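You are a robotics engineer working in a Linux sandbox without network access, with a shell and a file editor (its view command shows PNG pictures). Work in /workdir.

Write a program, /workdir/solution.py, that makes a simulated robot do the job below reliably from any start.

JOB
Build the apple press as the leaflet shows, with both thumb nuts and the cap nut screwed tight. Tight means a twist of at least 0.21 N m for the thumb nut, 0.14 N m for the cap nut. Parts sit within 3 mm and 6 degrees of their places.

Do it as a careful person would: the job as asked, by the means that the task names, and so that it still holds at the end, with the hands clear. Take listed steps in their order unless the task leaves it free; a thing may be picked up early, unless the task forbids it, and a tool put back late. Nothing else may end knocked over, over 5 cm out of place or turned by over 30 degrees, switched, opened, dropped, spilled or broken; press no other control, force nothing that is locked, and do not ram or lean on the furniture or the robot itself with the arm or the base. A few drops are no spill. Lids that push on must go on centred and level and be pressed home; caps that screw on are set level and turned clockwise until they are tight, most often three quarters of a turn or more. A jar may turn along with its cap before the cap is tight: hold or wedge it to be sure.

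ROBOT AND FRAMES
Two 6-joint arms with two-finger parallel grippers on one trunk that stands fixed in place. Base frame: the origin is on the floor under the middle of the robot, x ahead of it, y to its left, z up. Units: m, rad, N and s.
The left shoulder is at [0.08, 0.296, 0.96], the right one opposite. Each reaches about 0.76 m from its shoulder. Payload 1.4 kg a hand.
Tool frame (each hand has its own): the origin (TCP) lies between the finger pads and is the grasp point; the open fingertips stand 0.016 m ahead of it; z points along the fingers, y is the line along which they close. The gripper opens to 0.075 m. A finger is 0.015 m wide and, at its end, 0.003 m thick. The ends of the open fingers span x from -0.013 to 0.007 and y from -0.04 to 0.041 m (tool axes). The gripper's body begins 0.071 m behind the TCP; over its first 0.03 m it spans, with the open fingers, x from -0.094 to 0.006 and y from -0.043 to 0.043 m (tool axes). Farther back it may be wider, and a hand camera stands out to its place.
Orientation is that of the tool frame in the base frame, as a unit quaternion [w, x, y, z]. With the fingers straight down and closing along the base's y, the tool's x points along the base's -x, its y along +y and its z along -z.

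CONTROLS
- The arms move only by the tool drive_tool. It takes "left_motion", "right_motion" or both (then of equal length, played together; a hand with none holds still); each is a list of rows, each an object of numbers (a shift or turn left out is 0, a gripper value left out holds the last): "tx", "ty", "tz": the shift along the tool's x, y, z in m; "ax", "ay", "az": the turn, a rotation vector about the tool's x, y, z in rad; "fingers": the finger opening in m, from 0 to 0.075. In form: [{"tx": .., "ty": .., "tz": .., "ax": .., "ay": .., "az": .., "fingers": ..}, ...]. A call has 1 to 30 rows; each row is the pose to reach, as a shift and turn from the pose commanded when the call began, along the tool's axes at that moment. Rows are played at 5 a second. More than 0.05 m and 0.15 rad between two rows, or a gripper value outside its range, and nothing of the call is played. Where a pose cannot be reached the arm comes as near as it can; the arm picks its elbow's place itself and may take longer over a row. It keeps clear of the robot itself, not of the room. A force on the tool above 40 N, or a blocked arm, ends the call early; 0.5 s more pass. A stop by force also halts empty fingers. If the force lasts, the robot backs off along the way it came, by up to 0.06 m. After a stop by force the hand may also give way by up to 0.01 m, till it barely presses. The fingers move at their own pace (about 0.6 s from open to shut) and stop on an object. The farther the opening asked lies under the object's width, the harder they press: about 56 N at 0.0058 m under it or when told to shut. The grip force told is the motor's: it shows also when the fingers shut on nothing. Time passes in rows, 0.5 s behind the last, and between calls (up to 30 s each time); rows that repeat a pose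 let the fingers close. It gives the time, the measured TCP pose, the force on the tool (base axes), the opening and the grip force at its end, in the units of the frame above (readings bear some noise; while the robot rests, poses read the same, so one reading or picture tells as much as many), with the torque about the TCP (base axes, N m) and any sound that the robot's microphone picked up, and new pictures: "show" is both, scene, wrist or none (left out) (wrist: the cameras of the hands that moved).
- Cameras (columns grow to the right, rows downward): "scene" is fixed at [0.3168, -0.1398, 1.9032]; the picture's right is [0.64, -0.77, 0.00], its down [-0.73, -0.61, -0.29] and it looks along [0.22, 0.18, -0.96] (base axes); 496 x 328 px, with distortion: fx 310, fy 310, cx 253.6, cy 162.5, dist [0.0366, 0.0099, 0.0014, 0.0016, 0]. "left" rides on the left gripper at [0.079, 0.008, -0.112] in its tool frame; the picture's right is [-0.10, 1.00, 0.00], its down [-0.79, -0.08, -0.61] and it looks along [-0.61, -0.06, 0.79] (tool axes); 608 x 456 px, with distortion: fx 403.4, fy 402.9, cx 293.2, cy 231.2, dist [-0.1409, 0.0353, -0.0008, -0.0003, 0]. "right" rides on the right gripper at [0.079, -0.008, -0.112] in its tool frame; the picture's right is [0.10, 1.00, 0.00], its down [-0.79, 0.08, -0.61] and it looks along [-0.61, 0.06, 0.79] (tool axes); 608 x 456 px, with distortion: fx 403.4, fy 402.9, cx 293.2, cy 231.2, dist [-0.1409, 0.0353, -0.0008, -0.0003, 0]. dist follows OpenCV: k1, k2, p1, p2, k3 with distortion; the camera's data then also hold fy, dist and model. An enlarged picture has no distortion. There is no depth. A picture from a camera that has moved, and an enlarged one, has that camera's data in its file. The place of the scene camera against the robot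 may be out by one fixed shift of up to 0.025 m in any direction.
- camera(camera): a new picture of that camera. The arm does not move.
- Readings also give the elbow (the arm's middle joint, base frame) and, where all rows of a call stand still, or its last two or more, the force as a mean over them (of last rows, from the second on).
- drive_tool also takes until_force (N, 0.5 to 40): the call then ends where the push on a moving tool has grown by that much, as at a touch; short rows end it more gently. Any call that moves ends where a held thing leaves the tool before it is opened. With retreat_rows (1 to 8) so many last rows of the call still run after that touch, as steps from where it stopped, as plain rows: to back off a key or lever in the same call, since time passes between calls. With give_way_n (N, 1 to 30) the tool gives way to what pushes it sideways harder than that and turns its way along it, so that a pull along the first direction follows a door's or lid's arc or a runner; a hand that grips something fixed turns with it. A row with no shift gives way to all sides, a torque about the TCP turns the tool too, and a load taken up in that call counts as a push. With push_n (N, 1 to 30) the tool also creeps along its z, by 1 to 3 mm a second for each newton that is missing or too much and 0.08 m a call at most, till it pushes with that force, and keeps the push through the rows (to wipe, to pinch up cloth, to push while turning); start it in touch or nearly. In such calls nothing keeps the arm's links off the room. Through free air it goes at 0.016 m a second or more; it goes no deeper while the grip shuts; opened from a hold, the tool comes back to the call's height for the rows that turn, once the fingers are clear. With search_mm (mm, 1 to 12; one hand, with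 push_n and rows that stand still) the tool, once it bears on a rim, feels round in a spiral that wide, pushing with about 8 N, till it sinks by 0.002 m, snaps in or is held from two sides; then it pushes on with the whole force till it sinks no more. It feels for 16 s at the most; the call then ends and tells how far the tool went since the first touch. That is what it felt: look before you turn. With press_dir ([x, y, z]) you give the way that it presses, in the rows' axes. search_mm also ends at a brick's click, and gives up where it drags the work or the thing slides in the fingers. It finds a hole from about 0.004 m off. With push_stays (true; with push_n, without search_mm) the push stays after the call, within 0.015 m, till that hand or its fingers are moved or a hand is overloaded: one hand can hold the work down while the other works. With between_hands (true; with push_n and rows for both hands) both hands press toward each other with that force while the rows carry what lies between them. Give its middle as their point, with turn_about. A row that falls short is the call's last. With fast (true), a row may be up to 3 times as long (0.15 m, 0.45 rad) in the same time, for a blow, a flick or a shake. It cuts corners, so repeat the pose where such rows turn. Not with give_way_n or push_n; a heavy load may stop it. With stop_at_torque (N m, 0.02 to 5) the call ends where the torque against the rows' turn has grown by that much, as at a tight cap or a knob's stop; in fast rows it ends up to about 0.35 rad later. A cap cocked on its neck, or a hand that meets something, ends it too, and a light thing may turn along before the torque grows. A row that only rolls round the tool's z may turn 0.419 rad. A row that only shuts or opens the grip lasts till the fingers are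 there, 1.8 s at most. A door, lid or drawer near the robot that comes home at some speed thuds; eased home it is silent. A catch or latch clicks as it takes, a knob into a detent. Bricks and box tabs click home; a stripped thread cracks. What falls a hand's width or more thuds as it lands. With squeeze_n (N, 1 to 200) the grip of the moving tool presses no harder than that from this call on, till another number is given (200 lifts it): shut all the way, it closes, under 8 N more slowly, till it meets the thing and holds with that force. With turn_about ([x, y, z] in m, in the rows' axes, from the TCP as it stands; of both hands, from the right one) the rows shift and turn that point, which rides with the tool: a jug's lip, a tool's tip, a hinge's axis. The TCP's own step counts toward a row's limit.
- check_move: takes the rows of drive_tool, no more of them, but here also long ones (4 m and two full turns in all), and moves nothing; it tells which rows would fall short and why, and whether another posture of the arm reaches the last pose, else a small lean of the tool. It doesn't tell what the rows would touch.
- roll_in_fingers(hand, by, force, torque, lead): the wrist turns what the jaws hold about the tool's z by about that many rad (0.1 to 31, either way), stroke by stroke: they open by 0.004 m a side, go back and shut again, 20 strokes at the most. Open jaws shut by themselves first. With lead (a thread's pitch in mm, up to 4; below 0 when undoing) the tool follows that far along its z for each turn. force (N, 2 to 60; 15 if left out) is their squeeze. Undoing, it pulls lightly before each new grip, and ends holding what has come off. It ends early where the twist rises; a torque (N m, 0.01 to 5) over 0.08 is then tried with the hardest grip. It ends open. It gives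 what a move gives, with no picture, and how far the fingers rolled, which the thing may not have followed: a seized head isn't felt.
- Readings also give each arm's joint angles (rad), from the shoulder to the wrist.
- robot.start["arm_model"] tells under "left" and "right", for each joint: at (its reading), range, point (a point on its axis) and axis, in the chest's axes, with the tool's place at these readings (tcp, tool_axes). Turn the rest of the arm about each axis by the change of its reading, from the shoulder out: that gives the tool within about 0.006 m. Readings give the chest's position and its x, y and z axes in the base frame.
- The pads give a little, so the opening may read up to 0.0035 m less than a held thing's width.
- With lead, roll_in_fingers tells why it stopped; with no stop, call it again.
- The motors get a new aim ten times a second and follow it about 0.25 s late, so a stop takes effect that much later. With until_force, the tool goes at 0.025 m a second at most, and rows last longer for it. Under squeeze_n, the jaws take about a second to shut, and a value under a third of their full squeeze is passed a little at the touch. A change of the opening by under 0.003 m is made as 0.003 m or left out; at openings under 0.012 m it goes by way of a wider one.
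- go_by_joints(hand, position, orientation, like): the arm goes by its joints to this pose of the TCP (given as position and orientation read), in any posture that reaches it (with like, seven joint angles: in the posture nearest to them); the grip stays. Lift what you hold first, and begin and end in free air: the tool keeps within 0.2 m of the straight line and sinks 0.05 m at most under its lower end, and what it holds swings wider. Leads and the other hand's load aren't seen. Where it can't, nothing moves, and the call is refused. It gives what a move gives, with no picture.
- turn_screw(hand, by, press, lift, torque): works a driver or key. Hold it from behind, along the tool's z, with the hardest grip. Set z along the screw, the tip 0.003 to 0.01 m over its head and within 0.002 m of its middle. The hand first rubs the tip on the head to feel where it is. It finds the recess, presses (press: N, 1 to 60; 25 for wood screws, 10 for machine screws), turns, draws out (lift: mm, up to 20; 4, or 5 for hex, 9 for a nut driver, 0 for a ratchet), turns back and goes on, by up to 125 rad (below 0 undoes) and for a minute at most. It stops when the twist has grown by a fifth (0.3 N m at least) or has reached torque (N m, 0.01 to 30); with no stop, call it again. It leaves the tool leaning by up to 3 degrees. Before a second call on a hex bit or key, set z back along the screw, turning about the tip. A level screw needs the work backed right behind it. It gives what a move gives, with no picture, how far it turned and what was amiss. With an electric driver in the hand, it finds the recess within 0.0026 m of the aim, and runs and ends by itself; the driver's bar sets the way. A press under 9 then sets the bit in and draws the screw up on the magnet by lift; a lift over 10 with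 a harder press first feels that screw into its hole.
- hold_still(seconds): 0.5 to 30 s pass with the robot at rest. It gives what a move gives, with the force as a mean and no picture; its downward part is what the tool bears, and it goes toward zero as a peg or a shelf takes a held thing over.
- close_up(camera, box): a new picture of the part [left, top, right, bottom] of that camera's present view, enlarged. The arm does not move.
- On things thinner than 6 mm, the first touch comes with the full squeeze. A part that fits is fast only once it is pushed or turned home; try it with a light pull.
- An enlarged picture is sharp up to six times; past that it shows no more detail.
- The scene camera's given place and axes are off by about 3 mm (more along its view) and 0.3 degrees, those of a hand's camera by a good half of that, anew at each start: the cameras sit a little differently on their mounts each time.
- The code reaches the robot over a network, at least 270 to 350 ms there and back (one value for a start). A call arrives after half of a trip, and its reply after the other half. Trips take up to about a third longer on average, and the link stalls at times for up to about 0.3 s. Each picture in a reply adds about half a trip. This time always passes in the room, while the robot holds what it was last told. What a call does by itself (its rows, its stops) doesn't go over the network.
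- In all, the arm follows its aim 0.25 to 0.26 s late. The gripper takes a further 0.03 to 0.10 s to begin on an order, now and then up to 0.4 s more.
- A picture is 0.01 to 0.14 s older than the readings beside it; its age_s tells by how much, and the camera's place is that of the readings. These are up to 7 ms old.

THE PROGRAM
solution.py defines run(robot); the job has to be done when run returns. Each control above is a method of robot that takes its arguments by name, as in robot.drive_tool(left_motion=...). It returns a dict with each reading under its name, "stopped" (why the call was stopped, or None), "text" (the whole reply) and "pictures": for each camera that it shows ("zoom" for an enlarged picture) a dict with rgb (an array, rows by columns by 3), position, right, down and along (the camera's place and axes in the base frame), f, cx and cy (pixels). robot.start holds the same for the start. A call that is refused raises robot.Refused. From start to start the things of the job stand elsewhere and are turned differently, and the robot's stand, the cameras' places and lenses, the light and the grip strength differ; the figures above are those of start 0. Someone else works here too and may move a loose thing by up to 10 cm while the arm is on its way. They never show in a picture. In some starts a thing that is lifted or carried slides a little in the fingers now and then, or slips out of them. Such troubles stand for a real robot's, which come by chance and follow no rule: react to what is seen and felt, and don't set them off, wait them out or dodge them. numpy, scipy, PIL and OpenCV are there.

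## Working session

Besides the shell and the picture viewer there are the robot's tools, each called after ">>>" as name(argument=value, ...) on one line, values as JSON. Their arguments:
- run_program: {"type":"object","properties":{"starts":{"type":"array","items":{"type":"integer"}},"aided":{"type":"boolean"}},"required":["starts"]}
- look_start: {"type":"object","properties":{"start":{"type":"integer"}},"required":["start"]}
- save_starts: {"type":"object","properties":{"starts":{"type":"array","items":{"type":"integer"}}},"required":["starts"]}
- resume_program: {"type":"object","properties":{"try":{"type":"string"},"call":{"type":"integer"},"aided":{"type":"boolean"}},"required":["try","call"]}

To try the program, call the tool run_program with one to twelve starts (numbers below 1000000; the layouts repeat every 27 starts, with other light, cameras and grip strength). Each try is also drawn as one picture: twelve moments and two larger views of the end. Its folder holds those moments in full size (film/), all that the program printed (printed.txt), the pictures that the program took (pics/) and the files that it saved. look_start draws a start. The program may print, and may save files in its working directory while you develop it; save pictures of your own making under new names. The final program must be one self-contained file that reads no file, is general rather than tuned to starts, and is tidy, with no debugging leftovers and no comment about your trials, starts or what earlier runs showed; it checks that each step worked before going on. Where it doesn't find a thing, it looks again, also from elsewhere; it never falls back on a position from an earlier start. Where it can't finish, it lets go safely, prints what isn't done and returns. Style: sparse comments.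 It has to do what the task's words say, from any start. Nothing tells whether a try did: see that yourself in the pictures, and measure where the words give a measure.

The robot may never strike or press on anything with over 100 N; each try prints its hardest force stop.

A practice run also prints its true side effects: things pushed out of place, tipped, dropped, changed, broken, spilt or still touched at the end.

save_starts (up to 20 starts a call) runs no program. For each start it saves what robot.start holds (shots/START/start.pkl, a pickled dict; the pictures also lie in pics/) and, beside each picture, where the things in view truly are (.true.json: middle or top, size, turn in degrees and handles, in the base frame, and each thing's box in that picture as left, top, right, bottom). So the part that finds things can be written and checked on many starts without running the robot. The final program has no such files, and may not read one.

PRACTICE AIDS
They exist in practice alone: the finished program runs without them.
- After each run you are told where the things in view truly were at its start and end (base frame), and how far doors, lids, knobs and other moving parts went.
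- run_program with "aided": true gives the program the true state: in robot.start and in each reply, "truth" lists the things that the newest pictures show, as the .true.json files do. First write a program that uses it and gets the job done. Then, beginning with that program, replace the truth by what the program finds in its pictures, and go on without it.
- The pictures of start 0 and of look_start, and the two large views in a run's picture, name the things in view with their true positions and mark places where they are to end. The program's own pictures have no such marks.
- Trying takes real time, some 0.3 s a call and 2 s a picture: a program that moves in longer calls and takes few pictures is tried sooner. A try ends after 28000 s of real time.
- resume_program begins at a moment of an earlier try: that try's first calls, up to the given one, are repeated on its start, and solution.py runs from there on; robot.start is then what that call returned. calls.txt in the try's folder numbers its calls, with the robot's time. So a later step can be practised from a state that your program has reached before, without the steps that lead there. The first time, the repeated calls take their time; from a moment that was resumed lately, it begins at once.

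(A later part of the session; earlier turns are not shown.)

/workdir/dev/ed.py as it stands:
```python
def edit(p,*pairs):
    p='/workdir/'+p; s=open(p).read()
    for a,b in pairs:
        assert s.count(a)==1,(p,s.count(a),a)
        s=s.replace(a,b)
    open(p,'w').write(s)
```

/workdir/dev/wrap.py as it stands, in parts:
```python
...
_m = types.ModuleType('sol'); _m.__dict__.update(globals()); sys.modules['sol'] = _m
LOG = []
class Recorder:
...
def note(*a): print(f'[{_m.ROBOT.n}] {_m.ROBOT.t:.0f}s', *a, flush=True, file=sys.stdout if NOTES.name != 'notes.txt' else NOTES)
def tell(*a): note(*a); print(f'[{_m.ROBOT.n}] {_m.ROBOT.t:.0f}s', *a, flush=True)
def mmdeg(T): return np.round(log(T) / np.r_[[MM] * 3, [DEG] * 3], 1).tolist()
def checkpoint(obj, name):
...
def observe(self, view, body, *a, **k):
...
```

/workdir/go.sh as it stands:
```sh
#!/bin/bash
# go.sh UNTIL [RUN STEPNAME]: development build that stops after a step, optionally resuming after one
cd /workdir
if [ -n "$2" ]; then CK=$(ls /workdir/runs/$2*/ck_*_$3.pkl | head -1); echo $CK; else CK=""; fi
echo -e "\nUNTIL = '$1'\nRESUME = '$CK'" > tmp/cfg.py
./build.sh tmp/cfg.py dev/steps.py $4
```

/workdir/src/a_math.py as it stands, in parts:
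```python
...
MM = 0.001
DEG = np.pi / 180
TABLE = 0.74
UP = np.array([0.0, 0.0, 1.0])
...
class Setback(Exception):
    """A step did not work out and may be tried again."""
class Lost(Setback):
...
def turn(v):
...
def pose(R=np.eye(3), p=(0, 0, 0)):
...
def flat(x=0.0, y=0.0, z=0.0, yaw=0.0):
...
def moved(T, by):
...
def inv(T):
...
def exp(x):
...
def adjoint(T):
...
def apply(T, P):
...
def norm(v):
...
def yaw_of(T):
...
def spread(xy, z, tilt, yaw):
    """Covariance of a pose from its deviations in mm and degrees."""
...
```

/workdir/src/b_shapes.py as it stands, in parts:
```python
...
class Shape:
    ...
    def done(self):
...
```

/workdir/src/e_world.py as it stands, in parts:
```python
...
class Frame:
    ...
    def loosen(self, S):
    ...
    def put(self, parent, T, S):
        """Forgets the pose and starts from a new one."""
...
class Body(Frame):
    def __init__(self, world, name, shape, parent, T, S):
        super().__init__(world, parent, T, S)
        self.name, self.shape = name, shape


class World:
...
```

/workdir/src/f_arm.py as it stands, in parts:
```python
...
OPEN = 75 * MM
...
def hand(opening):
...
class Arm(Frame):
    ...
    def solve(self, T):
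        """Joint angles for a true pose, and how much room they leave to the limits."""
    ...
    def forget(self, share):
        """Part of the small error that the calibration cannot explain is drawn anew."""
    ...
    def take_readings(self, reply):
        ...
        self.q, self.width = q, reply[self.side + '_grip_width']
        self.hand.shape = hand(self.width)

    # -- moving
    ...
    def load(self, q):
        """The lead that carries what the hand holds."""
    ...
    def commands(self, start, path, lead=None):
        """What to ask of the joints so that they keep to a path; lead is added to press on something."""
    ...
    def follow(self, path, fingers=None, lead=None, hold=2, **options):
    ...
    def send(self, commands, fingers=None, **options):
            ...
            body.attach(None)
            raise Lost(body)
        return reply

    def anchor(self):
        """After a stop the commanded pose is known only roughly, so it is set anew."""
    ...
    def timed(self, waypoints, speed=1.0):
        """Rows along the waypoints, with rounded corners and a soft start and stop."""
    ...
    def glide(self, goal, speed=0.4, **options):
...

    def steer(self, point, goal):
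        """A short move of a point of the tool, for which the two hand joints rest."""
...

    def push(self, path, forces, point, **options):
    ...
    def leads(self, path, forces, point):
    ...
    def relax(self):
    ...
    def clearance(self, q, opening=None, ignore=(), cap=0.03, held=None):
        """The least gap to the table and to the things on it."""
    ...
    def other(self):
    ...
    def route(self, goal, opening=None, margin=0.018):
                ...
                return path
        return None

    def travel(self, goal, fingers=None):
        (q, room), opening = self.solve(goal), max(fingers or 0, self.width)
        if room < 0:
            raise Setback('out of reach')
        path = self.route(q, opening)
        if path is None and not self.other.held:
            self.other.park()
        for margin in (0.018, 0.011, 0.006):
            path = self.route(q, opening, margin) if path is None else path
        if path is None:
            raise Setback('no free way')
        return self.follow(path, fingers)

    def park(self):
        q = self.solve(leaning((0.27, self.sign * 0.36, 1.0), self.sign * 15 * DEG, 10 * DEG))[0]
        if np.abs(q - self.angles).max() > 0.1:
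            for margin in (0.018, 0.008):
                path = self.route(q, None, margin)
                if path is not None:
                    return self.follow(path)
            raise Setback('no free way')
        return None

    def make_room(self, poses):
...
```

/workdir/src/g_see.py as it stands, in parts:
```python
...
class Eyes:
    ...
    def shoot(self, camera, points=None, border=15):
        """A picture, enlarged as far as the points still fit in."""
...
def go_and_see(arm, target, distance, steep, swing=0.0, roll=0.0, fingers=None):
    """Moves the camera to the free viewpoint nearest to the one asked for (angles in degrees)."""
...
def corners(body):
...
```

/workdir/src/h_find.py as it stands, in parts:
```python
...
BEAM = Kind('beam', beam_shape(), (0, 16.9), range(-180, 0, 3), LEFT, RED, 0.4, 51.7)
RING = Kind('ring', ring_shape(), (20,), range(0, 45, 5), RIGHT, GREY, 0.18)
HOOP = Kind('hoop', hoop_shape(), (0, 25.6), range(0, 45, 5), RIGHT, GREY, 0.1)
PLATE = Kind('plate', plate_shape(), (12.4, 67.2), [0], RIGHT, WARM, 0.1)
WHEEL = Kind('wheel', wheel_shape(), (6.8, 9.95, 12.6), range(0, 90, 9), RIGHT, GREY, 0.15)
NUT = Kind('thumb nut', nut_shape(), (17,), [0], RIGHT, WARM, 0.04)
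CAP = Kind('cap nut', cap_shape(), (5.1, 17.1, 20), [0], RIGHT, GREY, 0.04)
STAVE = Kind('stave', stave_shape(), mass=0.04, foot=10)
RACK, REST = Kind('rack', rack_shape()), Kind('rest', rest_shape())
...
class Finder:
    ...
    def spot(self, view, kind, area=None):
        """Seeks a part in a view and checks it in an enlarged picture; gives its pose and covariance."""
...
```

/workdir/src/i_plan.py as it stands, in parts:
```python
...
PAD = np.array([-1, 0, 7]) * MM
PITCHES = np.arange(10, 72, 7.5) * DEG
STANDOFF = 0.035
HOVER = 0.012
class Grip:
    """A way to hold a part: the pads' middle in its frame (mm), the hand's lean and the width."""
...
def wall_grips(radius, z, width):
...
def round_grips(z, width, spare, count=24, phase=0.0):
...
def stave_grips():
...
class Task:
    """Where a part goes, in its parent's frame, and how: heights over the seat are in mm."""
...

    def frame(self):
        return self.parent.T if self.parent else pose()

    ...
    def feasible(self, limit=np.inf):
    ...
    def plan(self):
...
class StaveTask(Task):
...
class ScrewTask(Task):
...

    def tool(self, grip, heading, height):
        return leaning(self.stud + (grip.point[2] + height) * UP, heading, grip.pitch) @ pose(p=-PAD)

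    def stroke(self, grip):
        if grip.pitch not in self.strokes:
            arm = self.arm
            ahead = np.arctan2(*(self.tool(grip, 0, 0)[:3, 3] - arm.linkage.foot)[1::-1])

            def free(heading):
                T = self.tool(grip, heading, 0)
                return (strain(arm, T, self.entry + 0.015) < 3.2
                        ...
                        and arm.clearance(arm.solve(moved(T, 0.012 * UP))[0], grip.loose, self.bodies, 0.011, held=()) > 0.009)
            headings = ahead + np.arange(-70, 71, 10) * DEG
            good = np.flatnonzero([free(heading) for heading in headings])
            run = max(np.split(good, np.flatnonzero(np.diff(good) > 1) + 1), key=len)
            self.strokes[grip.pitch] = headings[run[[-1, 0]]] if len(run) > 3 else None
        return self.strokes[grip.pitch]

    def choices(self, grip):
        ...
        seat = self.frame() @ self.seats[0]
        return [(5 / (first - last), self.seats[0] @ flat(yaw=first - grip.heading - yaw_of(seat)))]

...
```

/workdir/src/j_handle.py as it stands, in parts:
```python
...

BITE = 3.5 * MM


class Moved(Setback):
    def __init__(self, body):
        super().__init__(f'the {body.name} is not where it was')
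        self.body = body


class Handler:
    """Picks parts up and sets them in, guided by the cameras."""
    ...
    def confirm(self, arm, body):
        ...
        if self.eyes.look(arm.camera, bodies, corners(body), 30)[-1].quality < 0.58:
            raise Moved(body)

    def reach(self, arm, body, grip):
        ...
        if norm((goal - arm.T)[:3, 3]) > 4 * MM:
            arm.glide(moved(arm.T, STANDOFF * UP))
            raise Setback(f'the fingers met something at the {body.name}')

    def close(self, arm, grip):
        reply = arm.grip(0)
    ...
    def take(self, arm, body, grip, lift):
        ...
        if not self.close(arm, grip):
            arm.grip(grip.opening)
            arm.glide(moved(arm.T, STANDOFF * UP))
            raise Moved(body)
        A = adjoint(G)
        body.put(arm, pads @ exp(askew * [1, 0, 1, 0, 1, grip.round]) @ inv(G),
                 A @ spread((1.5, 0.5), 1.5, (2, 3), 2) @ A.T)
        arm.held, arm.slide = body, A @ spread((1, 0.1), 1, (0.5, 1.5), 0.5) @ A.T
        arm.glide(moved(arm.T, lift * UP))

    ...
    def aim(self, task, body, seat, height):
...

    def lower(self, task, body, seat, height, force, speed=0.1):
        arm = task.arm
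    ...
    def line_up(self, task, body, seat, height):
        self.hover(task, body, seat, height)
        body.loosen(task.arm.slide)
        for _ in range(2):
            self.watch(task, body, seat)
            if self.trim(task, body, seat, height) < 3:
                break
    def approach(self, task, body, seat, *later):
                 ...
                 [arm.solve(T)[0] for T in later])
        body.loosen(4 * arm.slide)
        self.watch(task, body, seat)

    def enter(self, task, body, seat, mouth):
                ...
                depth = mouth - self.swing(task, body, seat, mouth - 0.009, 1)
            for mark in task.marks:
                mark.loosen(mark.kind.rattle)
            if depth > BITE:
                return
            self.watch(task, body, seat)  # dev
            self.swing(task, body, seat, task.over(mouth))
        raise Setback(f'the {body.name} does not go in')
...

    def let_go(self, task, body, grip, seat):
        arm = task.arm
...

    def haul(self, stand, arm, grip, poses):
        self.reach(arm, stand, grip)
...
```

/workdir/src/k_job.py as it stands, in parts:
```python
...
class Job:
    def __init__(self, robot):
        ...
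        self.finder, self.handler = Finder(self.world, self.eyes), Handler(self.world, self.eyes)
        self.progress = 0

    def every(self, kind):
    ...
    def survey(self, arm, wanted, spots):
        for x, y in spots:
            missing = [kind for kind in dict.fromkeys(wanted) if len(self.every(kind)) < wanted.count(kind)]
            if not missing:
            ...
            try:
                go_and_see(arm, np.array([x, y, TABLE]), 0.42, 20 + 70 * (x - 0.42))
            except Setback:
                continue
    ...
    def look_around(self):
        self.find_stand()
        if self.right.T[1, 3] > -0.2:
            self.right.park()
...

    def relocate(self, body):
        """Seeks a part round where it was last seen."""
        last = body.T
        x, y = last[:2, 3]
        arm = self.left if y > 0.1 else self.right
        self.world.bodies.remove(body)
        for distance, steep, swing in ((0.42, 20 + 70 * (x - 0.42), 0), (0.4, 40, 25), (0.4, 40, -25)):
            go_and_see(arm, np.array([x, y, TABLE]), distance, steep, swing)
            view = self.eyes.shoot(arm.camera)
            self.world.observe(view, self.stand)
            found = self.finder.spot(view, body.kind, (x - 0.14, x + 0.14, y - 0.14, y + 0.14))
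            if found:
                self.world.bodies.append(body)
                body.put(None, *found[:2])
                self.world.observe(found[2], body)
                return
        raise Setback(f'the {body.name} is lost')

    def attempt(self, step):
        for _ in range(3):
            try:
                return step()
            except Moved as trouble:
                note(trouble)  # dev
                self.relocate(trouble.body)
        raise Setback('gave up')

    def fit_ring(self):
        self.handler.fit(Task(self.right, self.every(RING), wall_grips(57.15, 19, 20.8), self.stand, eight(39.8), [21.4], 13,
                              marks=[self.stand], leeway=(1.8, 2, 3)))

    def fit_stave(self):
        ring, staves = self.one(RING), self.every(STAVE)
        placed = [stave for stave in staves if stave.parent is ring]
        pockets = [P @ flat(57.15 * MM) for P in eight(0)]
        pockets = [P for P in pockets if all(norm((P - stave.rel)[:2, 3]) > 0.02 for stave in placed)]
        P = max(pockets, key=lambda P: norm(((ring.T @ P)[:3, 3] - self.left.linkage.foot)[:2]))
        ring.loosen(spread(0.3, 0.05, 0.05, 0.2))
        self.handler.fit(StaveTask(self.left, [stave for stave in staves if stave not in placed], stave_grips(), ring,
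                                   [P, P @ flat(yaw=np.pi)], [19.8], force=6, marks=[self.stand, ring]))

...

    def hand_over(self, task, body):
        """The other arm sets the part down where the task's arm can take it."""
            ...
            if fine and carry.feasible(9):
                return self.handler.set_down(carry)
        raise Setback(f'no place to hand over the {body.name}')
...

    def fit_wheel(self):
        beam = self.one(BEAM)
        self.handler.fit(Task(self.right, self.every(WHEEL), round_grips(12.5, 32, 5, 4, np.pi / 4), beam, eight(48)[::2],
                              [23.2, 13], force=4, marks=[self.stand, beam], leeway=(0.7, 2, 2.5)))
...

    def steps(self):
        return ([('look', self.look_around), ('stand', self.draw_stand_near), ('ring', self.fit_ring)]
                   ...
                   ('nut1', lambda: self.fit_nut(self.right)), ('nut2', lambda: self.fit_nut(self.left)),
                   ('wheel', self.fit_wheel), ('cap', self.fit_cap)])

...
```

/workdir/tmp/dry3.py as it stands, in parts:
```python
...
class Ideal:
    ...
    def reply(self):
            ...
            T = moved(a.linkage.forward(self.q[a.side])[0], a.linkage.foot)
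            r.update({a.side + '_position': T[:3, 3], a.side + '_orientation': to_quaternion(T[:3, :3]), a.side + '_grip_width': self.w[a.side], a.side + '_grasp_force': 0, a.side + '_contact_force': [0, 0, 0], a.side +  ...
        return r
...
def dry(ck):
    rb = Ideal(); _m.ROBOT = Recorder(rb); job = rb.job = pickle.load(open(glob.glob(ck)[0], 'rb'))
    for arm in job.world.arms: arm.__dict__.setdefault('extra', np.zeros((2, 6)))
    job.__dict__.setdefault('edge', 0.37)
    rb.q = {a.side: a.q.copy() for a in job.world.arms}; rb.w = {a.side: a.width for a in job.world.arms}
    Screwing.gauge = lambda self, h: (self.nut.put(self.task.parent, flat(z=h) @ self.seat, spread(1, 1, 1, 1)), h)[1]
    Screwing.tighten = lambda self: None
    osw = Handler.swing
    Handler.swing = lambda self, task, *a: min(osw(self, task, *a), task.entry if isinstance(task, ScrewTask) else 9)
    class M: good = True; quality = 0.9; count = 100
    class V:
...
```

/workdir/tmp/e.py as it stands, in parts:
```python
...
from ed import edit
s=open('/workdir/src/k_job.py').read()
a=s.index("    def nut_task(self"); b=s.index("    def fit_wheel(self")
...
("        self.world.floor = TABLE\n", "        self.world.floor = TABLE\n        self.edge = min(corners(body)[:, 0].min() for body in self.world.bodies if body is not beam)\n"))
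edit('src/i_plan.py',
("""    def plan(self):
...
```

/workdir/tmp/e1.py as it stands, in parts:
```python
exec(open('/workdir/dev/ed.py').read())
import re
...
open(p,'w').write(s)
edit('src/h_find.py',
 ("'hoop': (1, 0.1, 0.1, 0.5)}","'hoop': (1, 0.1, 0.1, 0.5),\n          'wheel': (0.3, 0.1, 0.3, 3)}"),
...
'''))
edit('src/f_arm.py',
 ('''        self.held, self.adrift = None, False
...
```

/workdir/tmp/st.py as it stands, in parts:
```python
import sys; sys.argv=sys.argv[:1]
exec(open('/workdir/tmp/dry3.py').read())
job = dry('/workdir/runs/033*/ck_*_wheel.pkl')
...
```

```bash
cd /workdir; grep -l 'not where' runs/*/notes.txt runs/*/printed.txt 2>/dev/null; cat > tmp/e2.py <<'E'
exec(open('/workdir/dev/ed.py').read())
edit('src/j_handle.py',
 ('''class Moved(Setback):
    def __init__(self, body):
        super().__init__(f'the {body.name} is not where it was')
        self.body = body


''',''),
 ('BITE = 3.5 * MM\n','BITE = 3.5 * MM\nIN_PLACE = 2.4 * MM\n'),
 ('''< 0.58:
            raise Moved(body)''','''< 0.58:
            raise Lost(body)'''),
 ('''            arm.glide(moved(arm.T, STANDOFF * UP))
            raise Moved(body)
        A = adjoint(G)
''','''            arm.grip(grip.opening)
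            arm.glide(moved(arm.T, STANDOFF * UP))
            raise Lost(body)
        A = adjoint(G)
        arm.origin = Task(arm, [body], [grip], body.parent, [body.rel], [lift / MM - 10], force=1, play=spread(2.5, 0.5, 0.5, 3))
        body.haunts = [(body.parent, body.rel)]
'''),
 ('''            arm.grip(grip.opening)
            arm.grip(grip.opening)
''','''            arm.grip(grip.opening)
'''),
 ('''        arm.held, arm.slide = body, A @ spread((1, 0.1), 1, (0.5, 1.5), 0.5) @ A.T
''','''        arm.held, arm.gripped, arm.slide = body, arm.width, A @ spread((1, 0.1), 1, (0.5, 1.5), 0.5) @ A.T
'''),
 ('''    def lower(self, task, body, seat, height, force, speed=0.1):''','''    def track(self, task, body, seat, doubt):
        """Finds the part in the hand, where it may have slid."""
        for share in (doubt, 25):
            body.loosen(share * task.arm.slide)
            if self.watch(task, body, seat):
                return
        raise Setback(f'the {body.name} cannot be made out in the hand')

    @staticmethod
    def jolted(task):
        for mark in task.marks:
            mark.loosen(mark.kind.rattle)

    def lower(self, task, body, seat, height, force, speed=0.2):'''),
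 ('''        body.loosen(task.arm.slide)
        for _ in range(2):
            self.watch(task, body, seat)
''','''        for doubt in (1, 0):
            self.track(task, body, seat, doubt)
'''),
 ('''        body.loosen(4 * arm.slide)
        self.watch(task, body, seat)
''','''        body.haunts.append((task.parent, seat))
        self.track(task, body, seat, 4)
'''),
 ('''            for mark in task.marks:
                mark.loosen(mark.kind.rattle)
            if depth > BITE:''','''            self.jolted(task)
            if depth > BITE:'''),
 ('''            self.watch(task, body, seat)  # dev
''',''),
)
p='/workdir/src/j_handle.py'; s=open(p).read()
i,j=s.index('    def let_go('),s.index('    def haul(')
s=s[:i]+'''    def press_home(self, task, body, seat):
        placing, home = (task, body, seat, task.release), 1.5 * task.release + 3 * MM
        if not task.centred and self.lower(*placing, task.force) < home:
            return
        for _ in range(3):
            self.line_up(*placing)
            if self.swing(*placing, task.force) < home:
                return
        raise Setback(f'the {body.name} jams')

    def let_go(self, task, body, grip, seat):
        arm = task.arm
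        arm.relax()
        arm.held = None
        body.put(task.parent, seat, task.play)
        arm.grip(grip.loose)
        self.jolted(task)
        arm.rise(task.entry - task.release + 0.015, 0.25)

    def misfit(self, task, body, seat):
        """How far the released part is from its seat, as a share of what may pass."""
        for k, doubt in enumerate((task.play, task.play, spread(3, 5, 4, 4))):
            if k == 1:
                go_and_see(task.arm, apply(task.frame() @ seat, body.shape.centre), 0.28, 40)
            body.put(task.parent, seat, doubt)
            if self.watch(task, body, seat):
                error = self.error(task, body, seat)
                return max(norm(error[:3]) / IN_PLACE, norm(error[3:5]) / (5 * DEG))
        raise Lost(body)

    def fit(self, task):
        for _ in range(3):
            body, grip, seat = task.plan()
            note('plan', task.arm.side, body.name, f'cost {task.cost:.1f} pitch {grip.pitch / DEG:.0f} width {grip.width / MM}', grip.point)  # dev
            self.take(task.arm, body, grip, task.entry + HOVER if body.parent is task.parent else task.lift)
            self.approach(task, body, seat)
            for mouth in task.mouths:
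                self.enter(task, body, seat, mouth)
            self.press_home(task, body, seat)
            self.let_go(task, body, grip, seat)
            misfit, task.bodies = self.misfit(task, body, seat), [body]
            tell('  placed', body.name, mmdeg(exp(self.error(task, body, seat))))  # dev
            if misfit < 1 or not task.feasible():
                break
        if misfit > 2:
            raise Setback(f'the {body.name} does not sit in its place')
        body.seat = seat

    def set_down(self, task, body, grip, seat):
        task.arm.travel(self.aim(task, body, seat, task.entry + 0.01))
        self.lower(task, body, seat, 0, task.force)
        self.let_go(task, body, grip, seat)

    def carry(self, task):
        body, grip, seat = task.plan()
        note('carry', body.name, f'cost {task.cost:.1f} pitch {grip.pitch / DEG:.0f}', mmdeg(seat))  # dev
        self.take(task.arm, body, grip, task.lift)
        self.set_down(task, body, grip, seat)
        self.confirm(task.arm, body)

    def empty(self, arm):
        """Puts back what the hand holds, or opens it if it grips something fixed."""
        arm.anchor()
        if arm.held:
            task = arm.origin
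            if arm.clearance(arm.angles) < 5 * MM:
                arm.rise(0.04)
            self.set_down(task, arm.held, task.grips[0], task.seats[0])
        elif arm.shut:
            arm.grip(min(arm.width + 0.012, OPEN))

'''+s[j:]
s=s.replace("arm.glide(moved(arm.T, STANDOFF * UP))","arm.rise(STANDOFF)").replace("arm.glide(moved(arm.T, lift * UP))","arm.rise(lift)")
open(p,'w').write(s)

edit('src/f_arm.py',
 ('''    def steer(self, point, goal):''','''    def rise(self, height, speed=0.4):
        """Goes straight up, as far as the reach allows."""
        self.anchor()
        while height > 0.005 and self.solve(moved(self.T, height * UP))[1] < -0.01:
            height -= 0.005
        return self.glide(moved(self.T, height * UP), speed)

    def steer(self, point, goal):'''),
 ('''        self.hand.shape = hand(self.width)
''','''        self.hand.shape, self.shut = hand(self.width), reply[self.side + '_grasp_force'] > 5
'''),
 ('''        return self.follow(path, fingers)

    def park''','''        self.follow(path, fingers)
        if norm((self.T - goal)[:3, 3]) > 0.025:
            raise Setback(f'the {self.side} arm fell short')

    def park'''))
edit('src/e_world.py',
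 ('''        self.name, self.shape = name, shape
''','''        self.name, self.shape = name, shape
        self.seat, self.haunts = None, []
'''))
edit('src/i_plan.py',
 ('''    def frame(self):
''','''    def frame(self):
'''),
 ('''    def tool(self, grip, heading, height):''','''    def tool(self, grip, heading, height=0.0):'''),
 ('''        if grip.pitch not in self.strokes:
            arm = self.arm
            ahead = np.arctan2(*(self.tool(grip, 0, 0)[:3, 3] - arm.linkage.foot)[1::-1])

            def free(heading):
                T = self.tool(grip, heading, 0)''','''        """The headings between which the hand is free to turn."""
        arm = self.arm
        if (arm, grip.pitch) not in self.strokes:
            ahead = np.arctan2(*(self.stud - arm.linkage.foot)[1::-1])

            def free(heading):
                T = self.tool(grip, heading)'''),
 ('''np.arange(-70, 71, 10) * DEG''','''np.arange(-65, 66, 10) * DEG'''),
 ('''            self.strokes[grip.pitch] = headings[run[[-1, 0]]] if len(run) > 3 else None
        return self.strokes[grip.pitch]
''','''            self.strokes[arm, grip.pitch] = headings[run[[-1, 0]]] if len(run) > 4 else None
        return self.strokes[arm, grip.pitch]

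    def turning_grip(self):
        """Settles on the arm and the lean that make the longest strokes."""
        options = []
        for self.arm, grip in product(self.arm.world.arms, self.grips[:len(PITCHES)]):
            if self.stroke(grip) is not None:
                first, last = self.stroke(grip)
                options.append((0.5 * grip.cost + 8 / (first - last), self.arm, grip))
        if not options:
            raise Setback(f'no room to turn the {self.bodies[0].name}')
        _, self.arm, grip = min(options, key=lambda option: option[0])
        return grip
'''),
 ("[(5 / (first - last),","[(2.5 / (first - last),"))
E
python tmp/e2.py
cat > src/j_screw.py <<'E'


# ---------------------------------------------------------------- screwing

class Screwing:
    """Puts a nut on its stud and turns it home, stroke by stroke, with a leaning hand."""

    def __init__(self, handler, task, grip):
        self.handler, self.task, self.grip = handler, task, grip
        self.arm, self.nut, self.seat = task.arm, task.bodies[0], task.seats[0]
        self.first, self.last = task.stroke(grip)
        self.span = self.first - self.last
        self.poses = [task.tool(grip, heading) for heading in np.linspace(self.first, self.last, 4)]
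        note('screw', self.arm.side, self.nut.name, f'pitch {self.grip.pitch / DEG:.0f}', self.first / DEG, self.last / DEG)  # dev

    def twist(self, speed, **options):
        """Turns the hand, as it stands, clockwise round the stud; tells how far it got."""
        arm, stud, start = self.arm, self.task.stud, self.arm.T
        path = [arm.solve(flat(*stud, -a) @ flat(*-stud) @ start)[0] for a in np.linspace(0, self.span, 14)]
        reply = arm.push(arm.timed(path, speed), -2 * UP, PAD, hold=1, fast=True, **options)
        note('  twist', round(self.span / DEG), round(yaw_of(start @ inv(arm.T)) / DEG), reply['stopped'], reply[arm.side + '_wrist_torque'])  # dev
        return yaw_of(start @ inv(arm.T)), reply['stopped'] or ''

    def sweep(self, start, end, heights):
        headings, heights = np.linspace(start, end, 11), np.interp(np.arange(11), [0, 2, 8, 10], heights)
        return self.arm.timed([self.arm.solve(self.task.tool(self.grip, a, z))[0] for a, z in zip(headings, heights)], 3.3)

    def way_back(self, start, height):
        return self.sweep(start, self.first, height + np.array([0, 4, 4, 0]) * MM)

    def regrip(self, height):
        """Opens the fingers and takes them back to where a stroke begins."""
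        arm = self.arm
        arm.grip(self.grip.opening)
        arm.anchor()
        arm.follow(self.way_back(self.first + yaw_of(arm.T @ inv(self.poses[0])), height), hold=1, fast=True)

    def suppose(self, height, doubt):
        """Takes the nut to be on its stud at about this height."""
        yaw = -yaw_of(self.task.frame() @ self.seat)
        self.nut.put(self.task.parent, self.seat @ flat(z=height, yaw=yaw), spread(0.3, doubt, 0.3, 0.01))

    def gauge(self, height, doubt):
        """Measures how far the nut stands over its seat."""
        self.handler.jolted(self.task)
        self.suppose(height, doubt)
        if not self.handler.watch(self.task, self.nut, self.seat):
            raise Lost(self.nut)
        return self.handler.error(self.task, self.nut, self.seat)[2]

    def catch(self, seat):
        """Sets the nut on, gives it one stroke, and tries with a light pull whether the thread has it."""
        handler, task, arm = self.handler, self.task, self.arm
        placing = task, self.nut, seat
        handler.take(arm, self.nut, self.grip, task.lift)
        handler.approach(*placing, *self.poses)
        for _ in range(6):
            handler.line_up(*placing, task.entry)
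            handler.swing(*placing, task.entry - 0.006, 1)
            self.twist(1.6)
            if handler.swing(*placing, task.entry + 0.009) < task.entry + 0.003:
                return handler.let_go(task, self.nut, self.grip, flat(z=task.entry - MM) @ self.seat)
            arm.glide(handler.aim(*placing, task.entry + 0.02), 1)
        raise Setback(f'the {self.nut.name} does not catch its thread')

    def spin(self, height):
        """One quick stroke and back, from open fingers to open fingers."""
        arm = self.arm
        forth, back = self.sweep(self.first, self.last, [height] * 4), self.way_back(self.last, height)
        forth = [arm.command] + arm.commands(arm.angles, forth, arm.leads(forth, -1 * UP, PAD))
        back = forth[-1:] + arm.commands(arm.solve(self.task.tool(self.grip, self.last, height))[0], back)
        reply = arm.send(forth + back, [0] * len(forth) + [self.grip.opening] * len(back), fast=True)
        note('  spin', round(height / MM, 1), ((arm.T - self.task.tool(self.grip, self.first, height))[:3, 3] / MM).round(1), f'real {LOG[-1][3]:.0f}')  # dev
        if reply['stopped']:
            self.regrip(height)

    def tighten(self):
        """Turns till the twist stops the hand, and stops it again early in the next stroke."""
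        snug = False
        for _ in range(int(7 * np.pi / self.span)):
            if not self.handler.close(self.arm, self.grip):
                raise Lost(self.nut)
            angle, stop = self.twist(1.2 if snug else 2, stop_at_torque=1.4 * self.task.torque)
            if snug and 'torque' in stop and angle < 50 * DEG:
                return
            snug = 'torque' in stop
            self.regrip(MM)
        raise Setback(f'the {self.nut.name} does not get tight')

    def drive(self):
        arm, task, grip = self.arm, self.task, self.grip
        height = self.handler.error(task, self.nut, self.seat)[2]
        self.suppose(height, 1.5)
        arm.make_room(self.poses)
        self.handler.reach(arm, self.nut, Grip(grip.point / MM, self.first, grip.pitch, grip.width / MM, 9))
        height = self.gauge(self.handler.error(task, self.nut, self.seat)[2], 1)
        for height in np.arange(height, 0.6 * task.thread, -task.thread * self.span / (2 * np.pi)):
            self.spin(height)
        arm.forget(0.9)
        self.suppose(MM, 1)
        self.tighten()
        arm.grip(grip.opening)
        arm.rise(0.025)
        if self.gauge(0.5 * MM, 1.5) > IN_PLACE:
            raise Setback(f'the {self.nut.name} is stuck above its seat')
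        self.nut.seat = self.seat
E
python - <<'E'
p='/workdir/src/k_job.py'; s=open(p).read()
i,j=s.index('    def relocate('),s.index('    def hand_over(')
s=s[:i]+'''    def relocate(self, body):
        """Seeks a part where it was, where it has been or was going, and on the table round about."""
        x, y = body.T[:2, 3]
        arm, haunts = self.left if y > 0.1 else self.right, [(body.parent, body.rel)] + body.haunts
        for distance, steep, swing in ((0.42, 20 + 70 * (x - 0.42), 0), (0.4, 40, 25), (0.4, 40, -25)):
            go_and_see(arm, np.array([x, y, TABLE + 0.02]), distance, steep, swing)
            view = self.eyes.shoot(arm.camera)
            self.world.observe(view, self.stand)
            if (any(self.finder.recognise(arm.camera, body, *haunt) for haunt in haunts)
                    or self.finder.rediscover(view, body, (x - 0.14, x + 0.14, y - 0.14, y + 0.14))):
                return
        raise Setback(f'the {body.name} is lost')

    def recover(self):
        for arm in self.world.arms:
            self.handler.empty(arm)
        for arm in self.world.arms:
            arm.park()
        while self.missing:
            self.relocate(self.missing[-1])
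            self.world.bodies.append(self.missing.pop())

    def attempt(self, step):
        """Does a step, clearing up after each setback; gives the last one if it cannot be done."""
        trouble = None
        for _ in range(6):
            try:
                if trouble:
                    self.recover()
                return step()
            except (Setback, self.robot.Refused) as setback:
                trouble = setback
                tell('SETBACK', trouble, traceback.extract_tb(trouble.__traceback__)[-2].name)  # dev
                if isinstance(trouble, Lost) and trouble.body not in self.missing:
                    self.world.bodies.remove(trouble.body)
                    self.missing.append(trouble.body)
        return trouble

    def staffed(self, task):
        """Gives the task to the other arm if that does it better, and hands the part over if neither can."""
        arm = task.arm
        if not task.feasible(8):
            cost, task.arm = task.cost, arm.other
            if not task.feasible(min(cost - 1, 10)):
                task.arm = arm
                if cost > 12 and len(task.bodies) == 1 and not task.bodies[0].parent:
                    self.hand_over(task, task.bodies[0])
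        return task

    def fit(self, task):
        self.handler.fit(self.staffed(task))

    def screw(self, task):
        if not task.bodies[0].parent:
            _, grip, seat = self.staffed(task).plan()
            Screwing(self.handler, task, grip).catch(seat)
        grip = task.turning_grip()
        Screwing(self.handler, task, grip).drive()

    def fit_ring(self):
        self.fit(Task(self.right, self.every(RING), wall_grips(57.15, 19, 20.8), self.stand, eight(39.8), [21.4], 13,
                      marks=[self.stand], leeway=(1.8, 2, 3)))

    def fit_stave(self):
        ring, staves = self.one(RING), self.every(STAVE)
        pockets = [P @ flat(57.15 * MM) for P in eight(0)]
        pockets = [P for P in pockets if all(stave.seat is None or norm((P - stave.seat)[:2, 3]) > 0.02 for stave in staves)]
        P = max(pockets, key=lambda P: norm(((ring.T @ P)[:3, 3] - self.left.linkage.foot)[:2]))
        staves = [stave for stave in staves if stave.seat is None]
        strays = [stave for stave in staves if stave.parent is not self.one(RACK)]
        self.fit(StaveTask(self.left, strays[:1] or staves, stave_grips(), ring, [P, P @ flat(yaw=np.pi)], [19.8], force=6,
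                           marks=[self.stand, ring]))

    def fit_hoop(self):
        ring = self.one(RING)
        self.fit(Task(self.right, self.every(HOOP), wall_grips(62.75, 25.2, 2.8), ring, eight(94.5), [15.5], 1, force=8,
                      marks=[self.stand, ring] + self.every(STAVE), leeway=(1.3, 1.5, 2), centred=True))

    def fit_plate(self):
        seats = [flat(z=61.2 * MM, yaw=k * np.pi / 12) for k in range(24)]
        self.fit(Task(self.right, self.every(PLATE), round_grips(62, 26.3, 9), self.stand, seats, [102], 12,
                      marks=[self.stand, self.one(HOOP)], leeway=(1.3, 2, 8), centred=True))

    def fit_beam(self):
        self.fit(Task(self.left, self.every(BEAM), round_grips(34, 15.8, 9), self.stand, eight(185)[::4], [27], force=8,
                      lift=45, marks=[self.stand, self.one(HOOP)], leeway=(1, 1.5, 0.5)))

    def fit_nut(self, arm):
        stud = max((flat(x, 0, 203 * MM) for x in (-98.5 * MM, 98.5 * MM)), key=lambda T: arm.sign * (self.stand.T @ T)[1, 3])
        nuts = [nut for nut in self.every(NUT) if nut.seat is None]
        nut = max(nuts, key=lambda nut: bool(nut.parent) + norm(nut.T[:3, 3] - arm.other.linkage.foot))
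        self.screw(ScrewTask(arm, [nut], round_grips(12, 29.5, 9), self.stand, [stud], [9], thread=1.5, torque=0.21,
                             marks=[self.stand, self.one(BEAM)]))

    def fit_wheel(self):
        beam = self.one(BEAM)
        self.fit(Task(self.right, self.every(WHEEL), round_grips(12.5, 32, 5, 4, np.pi / 4), beam, eight(50)[::2], [21.2, 11],
                      force=4, marks=[self.stand, beam], leeway=(0.7, 2, 2.5)))

    def fit_cap(self):
        beam = self.one(BEAM)
        self.screw(ScrewTask(self.right, self.every(CAP), round_grips(12, 26.2, 9), beam, [flat(z=64 * MM)], [7.2],
                             thread=1.25, torque=0.14, marks=[self.stand, beam, self.one(WHEEL)]))

'''+s[j:]
i,j=s.index('''    def fit_wheel(self):
        beam = self.one(BEAM)
        self.handler'''),s.index('    def steps(')
s=s[:i]+s[j:]
s=s.replace("self.handler.set_down(carry)","self.handler.carry(carry)").replace("        self.progress = 0\n","        self.stand, self.missing = None, []\n        self.progress = 0  # dev\n")
s=s.replace("        self.find_stand()\n","        if not self.stand:\n            self.find_stand()\n")
s=s.replace('''        for x, y in spots:
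            missing''','''        for swing, (x, y) in product((0, 25, -25), spots):
            missing''').replace("0.42, 20 + 70 * (x - 0.42))\n","0.42, 20 + 70 * (x - 0.42), swing)\n")
s=s.replace("('wheel', self.fit_wheel), ('cap', self.fit_cap)])","('wheel', self.fit_wheel), ('cap', self.fit_cap), ('clear', self.recover)])")
open(p,'w').write(s)
exec(open('/workdir/dev/ed.py').read())
edit('src/h_find.py',
 ('''        return None


def grounded''','''        return None

    def rediscover(self, view, body, area):
        found = len(body.kind.levels) and self.spot(view, body.kind, area)
        if found:
            body.put(None, *found[:2])
            self.world.observe(found[2], body)
        return bool(found)

    def recognise(self, camera, body, parent, T):
        """Whether a part lies about at a given pose."""
        probe, S = self.probe, spread(3, 2, 2, 3)
        probe.name, probe.shape = body.name + '?', body.shape
        probe.put(parent, T, S)
        view = self.eyes.shoot(camera, corners(probe), 40)
        match = self.world.match(view, probe)
        note('  recognise', body.name, f'q={match.quality:.2f} s={match.surprise:.1f} share={match.share:.2f}')  # dev
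        if match.quality < 0.64 or match.surprise > 5 or match.share < 0.3:
            return False
        body.put(parent, T, S)
        return self.world.observe(view, body).good


def grounded'''))
E
cat > dev/steps.py <<'E'


def run(robot):
    if 'arm_model' in robot.start and robot.start.get('time_s', 1) < 0.5:
        job = Job(robot)
    else:
        job = upgrade(pickle.load(open(RESUME, 'rb')))
        robot.n = int(RESUME.split('ck_')[1][:4])
    for name, step in job.steps()[job.progress:]:
        if name in globals().get('SKIP', ()): continue
        note('STEP', name)
        trouble = job.attempt(step)
        if trouble:
            tell('GAVE UP', name, trouble); break
        job.progress += 1
        checkpoint(job, name)
        if name == UNTIL:
            break
    tell('END', name, f'real {time.time() - T0:.0f}')


def upgrade(job):
    for arm in job.world.arms:
        arm.__dict__.setdefault('extra', np.zeros((2, 6))); arm.__dict__.setdefault('shut', False)
    job.__dict__.setdefault('edge', 0.37); job.__dict__.setdefault('missing', [])
    for b in job.world.bodies:
        b.__dict__.setdefault('seat', b.rel if b.parent and b.parent.kind is not RACK else None); b.__dict__.setdefault('haunts', [])
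    return job
E
sed -i 's/^LOG = \[\]/LOG = []; T0 = time.time()/' dev/wrap.py
python - <<'E'
p='/workdir/tmp/dry3.py'; s=open(p).read()
i,j=s.index("    for arm in job.world.arms: arm.__dict__"),s.index("    rb.q =")
s=s[:i]+"    upgrade(job)\n"+s[j:]
i,j=s.index("    Screwing.gauge ="),s.index("    osw =")
s=s[:i]+"    Screwing.tighten = lambda self: None\n"+s[j:]
s=s.replace("count = 100","count = 100; surprise = 0; share = 1").replace("+ '_grasp_force': 0","+ '_grasp_force': 0")
open(p,'w').write(s)
E
./go.sh clear; ls runs/*/ck_* | tail -30; python tmp/dry3.py 027 beam 5 2>&1 | grep -v 'drive_tool\|spin\|error\|trim\|nudge' | cut -c1-170
```

```text
runs/018_start3/printed.txt
runs/021_start3/ck_0044_stand.pkl
runs/022_start0/ck_0034_look.pkl
runs/022_start0/ck_0048_stand.pkl
runs/022_start0/ck_0074_ring.pkl
runs/022_start3/ck_0032_look.pkl
runs/022_start3/ck_0044_stand.pkl
runs/022_start3/ck_0070_ring.pkl
runs/022_start3/ck_0096_stave1.pkl
runs/024_start0/ck_0034_look.pkl
runs/024_start0/ck_0045_stand.pkl
runs/024_start0/ck_0068_ring.pkl
runs/024_start0/ck_0101_stave1.pkl
runs/024_start3/ck_0032_look.pkl
runs/024_start3/ck_0044_stand.pkl
runs/024_start3/ck_0069_ring.pkl
runs/024_start3/ck_0114_stave1.pkl
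runs/024_start3/ck_0138_stave2.pkl
runs/024_start3/ck_0161_stave3.pkl
runs/024_start3/ck_0185_stave4.pkl
runs/024_start3/ck_0208_stave5.pkl
runs/024_start3/ck_0233_stave6.pkl
runs/024_start3/ck_0294_stave7.pkl
runs/024_start3/ck_0357_stave8.pkl
runs/027_start3/ck_0382_hoop.pkl
runs/027_start3/ck_0409_plate.pkl
runs/027_start3/ck_0432_beam.pkl
runs/030_start3/ck_0449_nut1.pkl
runs/030_start3/ck_0518_nut2.pkl
runs/032_start3/ck_0622_nut1.pkl
runs/033_start3/ck_0467_wheel.pkl
[0] 0s STEP nut1
[0] 0s screw right thumb nut pitch 40 90.49105981866505 -39.50894018133495
[2] 0s reach miss [ 0.  -0.6  1. ] [0.0, 0.0, 0.0]
[3] 0s closed 28.5 of 29.5 0
[6] 0s   stand by -0.67 [np.float64(1.01), -inf, -inf, -inf]
[10] 0s   swung to 3.0 1 [-0.0, 0.1, 0.1, 1.0, 0.3, 0.0]
[11] 0s   twist 130 130 None [0, 0, 0]
[12] 0s   swung to 18.0 0.0 [0.8, 4.0, 18.4, 2.5, -3.2, -129.7]
[15] 0s screw right thumb nut pitch 40 90.49105981866505 -39.50894018133495
[18] 0s reach miss [ 0. -0.  1.] [0.0, -0.0, 0.0]
cpu 4.236429463
[34] 0s STEP nut2
[34] 0s screw right thumb nut pitch 48 77.4070907229865 17.4070907229865
[36] 0s reach miss [ 0.1 -0.4  1. ] [0.0, 0.0, 0.0]
[37] 0s closed 28.5 of 29.5 0
[40] 0s   stand by -0.51 [np.float64(1.46), np.float64(1.37), -inf, -inf]
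[44] 0s   swung to 3.0 1 [-0.1, -0.0, -1.3, 0.4, 0.9, 0.0]
[45] 0s   twist 60 60 None [0, 0, 0]
[46] 0s   swung to 18.0 0.0 [-6.2, 3.3, 18.6, 1.5, -0.0, -59.7]
[49] 0s screw left thumb nut pitch 40 42.539283648522975 -87.46071635147703
[52] 0s reach miss [-0. -0.  1.] [-0.0, 0.0, 0.0]
cpu 4.042938144000001
[68] 0s STEP wheel
[68] 0s plan right wheel cost 1.1 pitch 40 width 32.0 [0.    0.    0.013]
[70] 0s reach miss [0. 0. 1.] [0.0, -0.0, 0.0]
[71] 0s closed 31.0 of 32.0 0
[74] 0s   stand by -0.58 [np.float64(0.15), np.float64(0.15), -inf, -inf]
[78] 0s   swung to 13.2 0.5 [0.6, -0.9, 10.6, 0.9, 0.6, 0.0]
[81] 0s   swung to 3.0 0.5 [0.4, -0.7, 0.5, 0.9, 0.6, 0.0]
[82] 0s   lowered to 0.0 4 [-5.1, 7.6, -16.7, 2.7, 1.7, 0.0] [0, 0, 0]
[85] 0s   placed wheel [0.0, 0.0, 0.0, 0.0, 0.0, 0.0]
[85] 0s   placed wheel [0.0, 0.0, 0.0, 0.0, 0.0, 0.0]
cpu 1.889179597
[85] 0s STEP cap
[85] 0s screw right cap nut pitch 48 79.80345385132135 -10.196546148678657
[87] 0s reach miss [ 0.  -0.2  1. ] [0.0, 0.0, 0.0]
[88] 0s closed 25.2 of 26.2 0
[91] 0s   stand by -0.58 [np.float64(1.16), -inf, -inf, -inf]
[95] 0s   swung to 1.2 1 [0.6, -0.4, -2.3, 0.6, 0.8, 0.0]
[96] 0s   twist 90 90 None [0, 0, 0]
[97] 0s   swung to 16.2 0.0 [-5.8, 4.3, 16.7, 2.2, -0.5, -89.5]
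[100] 0s screw left cap nut pitch 70 32.67612819111642 -97.3238718088836
[103] 0s reach miss [-0.  0.  1.] [-0.0, -0.0, 0.0]
cpu 4.160894233999999
[118] 0s STEP clear
cpu 0.2936370719999992
```

```bash
cd /workdir; python - <<'E'
exec(open('/workdir/dev/ed.py').read())
edit('src/i_plan.py',
 ('''        options = []
        for self.arm, grip in product(self.arm.world.arms, self.grips[:len(PITCHES)]):''','''        options, present = [], self.arm
        for self.arm, grip in product(present.world.arms, self.grips[:len(PITCHES) - 1]):'''),
 ("0.5 * grip.cost + 8 / (first - last), self.arm","0.5 * grip.cost + 8 / (first - last) + 0.3 * (self.arm is not present), self.arm"))
edit('src/k_job.py',
 ('''            except (Setback, self.robot.Refused) as setback:
''','''            except (Setback, self.robot.Refused, np.linalg.LinAlgError,
                    Exception,  # dev
                    ) as setback:
                if not isinstance(setback, Setback): traceback.print_exc(file=sys.stdout)  # dev
'''))
E
./go.sh clear; python tmp/dry3.py 024_start3 look 14 2>&1 | grep -v 'drive_tool\|spin\|error\|trim\|nudge\|stand by\|reach miss\|closed\|lowered\|placed' | cut -c1-170 | awk '!/swung/ || NR<12'
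cat > tmp/dr4.py <<'E'
import sys; sys.argv=sys.argv[:1]
exec(open('/workdir/tmp/dry3.py').read())
Finder.recognise=lambda self,cam,body,parent,T: True
for ck,idx in (('024_start3/ck_0044_stand',0),('024_start3/ck_0069_ring',0),('027_start3/ck_0409_plate',0),('027_start3/ck_0432_beam',0)):
    job = dry(f'/workdir/runs/{ck}.pkl'); old=Handler.line_up; n=[0]
    def bad(self,*a):
        n[0]+=1
        if n[0]==1: raise Setback('test')
        return old(self,*a)
    Handler.line_up=bad
    print(job.attempt(job.steps()[job.progress][1])); Handler.line_up=old
E
python tmp/dr4.py 2>&1 | grep -v 'drive_tool\|spin\|error\|trim\|nudge\|stand by\|reach miss\|closed\|swung' | cut -c1-170; cat runs/018_start3/printed.txt | tail -12
```

```text
[0] 0s STEP stand
[4] 0s hauled [11.4, 3.8, 1.0, -0.7, 1.0, 0.6] [0, 0, 0]
[7] 0s stand at [483.1, 16.7, 740.0, 0.0, 0.0, -91.3] wanted [493.0, 12.6, 740.0, 0.0, 0.0, -91.3]
cpu 0.9988287049999999
[7] 0s STEP ring
[7] 0s plan right ring cost 2.4 pitch 40 width 20.8 [0.    0.057 0.019]
[17] 0s   swung to 13.4 0.5 [-3.1, -0.2, 11.1, -0.0, 1.1, -0.1]
cpu 6.326605924000001
[21] 0s STEP stave1
[21] 0s plan left stave cost 3.5 pitch 32 width 34.8 [0.    0.    0.093]
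[31] 0s   swung to 11.8 0.5 [-2.9, -0.6, 9.6, -0.2, 1.0, 0.0]
cpu 2.0324942890000006
[35] 0s STEP stave2
[35] 0s plan left stave cost 4.1 pitch 48 width 14.0 [0.    0.    0.087]
cpu 1.585601518999999
[48] 0s STEP stave3
[48] 0s plan left stave cost 3.8 pitch 48 width 14.0 [0.    0.    0.087]
cpu 2.0055175619999996
[63] 0s STEP stave4
[63] 0s plan left stave cost 2.9 pitch 25 width 14.0 [0.    0.    0.087]
cpu 1.210140840000001
[76] 0s STEP stave5
[76] 0s plan left stave cost 4.3 pitch 25 width 14.0 [0.    0.    0.087]
cpu 1.4330091639999996
[90] 0s STEP stave6
[90] 0s plan left stave cost 5.4 pitch 48 width 14.0 [0.    0.    0.087]
cpu 5.751211973
[105] 0s STEP stave7
[105] 0s plan left stave cost 4.8 pitch 18 width 14.0 [0.    0.    0.087]
cpu 1.5217860719999976
[119] 0s STEP stave8
[119] 0s plan left stave cost 5.4 pitch 25 width 14.0 [0.    0.    0.087]
cpu 1.2072842600000016
[131] 0s STEP hoop
[131] 0s plan right hoop cost 2.2 pitch 40 width 2.8 [0.    0.063 0.025]
cpu 2.7551494140000017
[148] 0s STEP plate
[148] 0s plan right plate cost 0.1 pitch 32 width 26.3 [0.    0.    0.062]
cpu 2.215343953999998
[163] 0s STEP beam
[163] 0s plan left beam cost 0.2 pitch 32 width 15.8 [0.    0.    0.034]
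cpu 1.236431532000001
[177] 0s STEP nut1
[177] 0s screw right thumb nut pitch 32 92.39327540663119 -37.60672459336881
[188] 0s   twist 130 130 None [0, 0, 0]
[192] 0s screw right thumb nut pitch 25 92.39327540663119 -37.60672459336881
Traceback (most recent call last):
  File "/workdir/tmp/dry3.py", line 45, in <module>
    t = time.process_time(); note('STEP', name); step(); print('cpu', time.process_time() - t)
                                                 ~~~~^^
  File "/workdir/solution.py", line 2243, in <lambda>
    ('nut1', lambda: self.fit_nut(self.right)), ('nut2', lambda: self.fit_nut(self.left)),
                     ~~~~~~~~~~~~^^^^^^^^^^^^
  File "/workdir/solution.py", line 2202, in fit_nut
    self.screw(ScrewTask(arm, [nut], round_grips(12, 29.5, 9), self.stand, [stud], [9], thread=1.5, torque=0.21,
    ~~~~~~~~~~^^^^^^^^^^^^^^^^^^^^^^^^^^^^^^^^^^^^^^^^^^^^^^^^^^^^^^^^^^^^^^^^^^^^^^^^^^^^^^^^^^^^^^^^^^^^^^^^^^
  File "/workdir/solution.py", line 2168, in screw
    Screwing(self.handler, task, grip).drive()
    ~~~~~~~~~~~~~~~~~~~~~~~~~~~~~~~~~~~~~~~~^^
  File "/workdir/solution.py", line 2017, in drive
    self.handler.reach(arm, self.nut, Grip(grip.point / MM, self.first, grip.pitch, grip.width / MM, 9))
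    ~~~~~~~~~~~~~~~~~~^^^^^^^^^^^^^^^^^^^^^^^^^^^^^^^^^^^^^^^^^^^^^^^^^^^^^^^^^^^^^^^^^^^^^^^^^^^^^^^^^^
  File "/workdir/solution.py", line 1658, in reach
    arm.travel(moved(body.T @ grip.T, STANDOFF * UP), grip.opening)
    ~~~~~~~~~~^^^^^^^^^^^^^^^^^^^^^^^^^^^^^^^^^^^^^^^^^^^^^^^^^^^^^
  File "/workdir/solution.py", line 1130, in travel
    raise Setback('out of reach')
sol.Setback: out of reach
[0] 0s plan right ring cost 2.4 pitch 40 width 20.8 [0.    0.057 0.019]
[7] 0s SETBACK test enter
[7] 0s SETBACK test enter
[10] 0s   lowered to 0.0 1 [-4.6, 3.2, -8.4, 0.8, 1.0, -0.1] [0, 0, 0]
[14] 0s plan right ring cost 2.4 pitch 40 width 20.8 [0.    0.057 0.019]
[24] 0s   lowered to 13.0 0.0 [0.6, -0.1, 14.0, -0.0, -0.2, -0.0] [0, 0, 0]
[27] 0s   placed ring [0.0, 0.0, 0.0, 0.0, 0.0, 0.0]
[27] 0s   placed ring [0.0, 0.0, 0.0, 0.0, 0.0, 0.0]
None
[0] 0s plan left stave cost 3.9 pitch 40 width 34.8 [0.    0.    0.093]
[7] 0s SETBACK test enter
[7] 0s SETBACK test enter
[9] 0s   lowered to 0.0 1 [0.0, -2.2, -2.7, -0.5, -0.0, 0.0] [0, 0, 0]
[14] 0s plan left stave cost 3.9 pitch 40 width 34.8 [0.    0.    0.093]
[24] 0s   lowered to 0.0 6 [-24.2, -5.5, -18.4, -1.0, 4.4, 0.0] [0, 0, 0]
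[27] 0s   placed stave [0.0, 0.0, 0.0, 0.0, 0.0, 0.0]
[27] 0s   placed stave [0.0, 0.0, 0.0, 0.0, 0.0, 0.0]
None
[0] 0s plan left beam cost 0.4 pitch 32 width 15.8 [0.    0.    0.034]
[7] 0s SETBACK test enter
[7] 0s SETBACK test enter
[9] 0s   lowered to 0.0 1 [0.4, -3.2, -6.5, -0.8, 0.1, 0.0] [0, 0, 0]
[14] 0s plan left beam cost 0.4 pitch 32 width 15.8 [0.    0.    0.034]
[27] 0s   lowered to 0.0 8 [-11.9, -17.5, -28.9, -5.0, 3.3, 0.1] [0, 0, 0]
[30] 0s   placed beam [0.0, 0.0, 0.0, 0.0, 0.0, 0.0]
[30] 0s   placed beam [0.0, 0.0, 0.0, 0.0, 0.0, 0.0]
None
[0] 0s screw right thumb nut pitch 40 90.49105981866505 -39.50894018133495
[7] 0s SETBACK test catch
[7] 0s SETBACK test catch
[9] 0s   lowered to 0.0 1 [-4.8, -0.3, -4.7, -0.0, 1.1, -0.0] [0, 0, 0]
[14] 0s screw right thumb nut pitch 40 90.49105981866505 -39.50894018133495
[24] 0s   twist 130 130 None [0, 0, 0]
[28] 0s screw right thumb nut pitch 40 90.49105981866505 -39.50894018133495
None
  File "solution.py", line 1513, in fit
    self.take(task.arm, body, grip, task.lift)
    ~~~~~~~~~^^^^^^^^^^^^^^^^^^^^^^^^^^^^^^^^^
  File "solution.py", line 1450, in take
    self.reach(arm, body, grip)
    ~~~~~~~~~~^^^^^^^^^^^^^^^^^
  File "solution.py", line 1434, in reach
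    self.confirm(arm, body)
    ~~~~~~~~~~~~^^^^^^^^^^^
  File "solution.py", line 1430, in confirm
    raise Moved(body)
sol.Moved: the ring is not where it was
```

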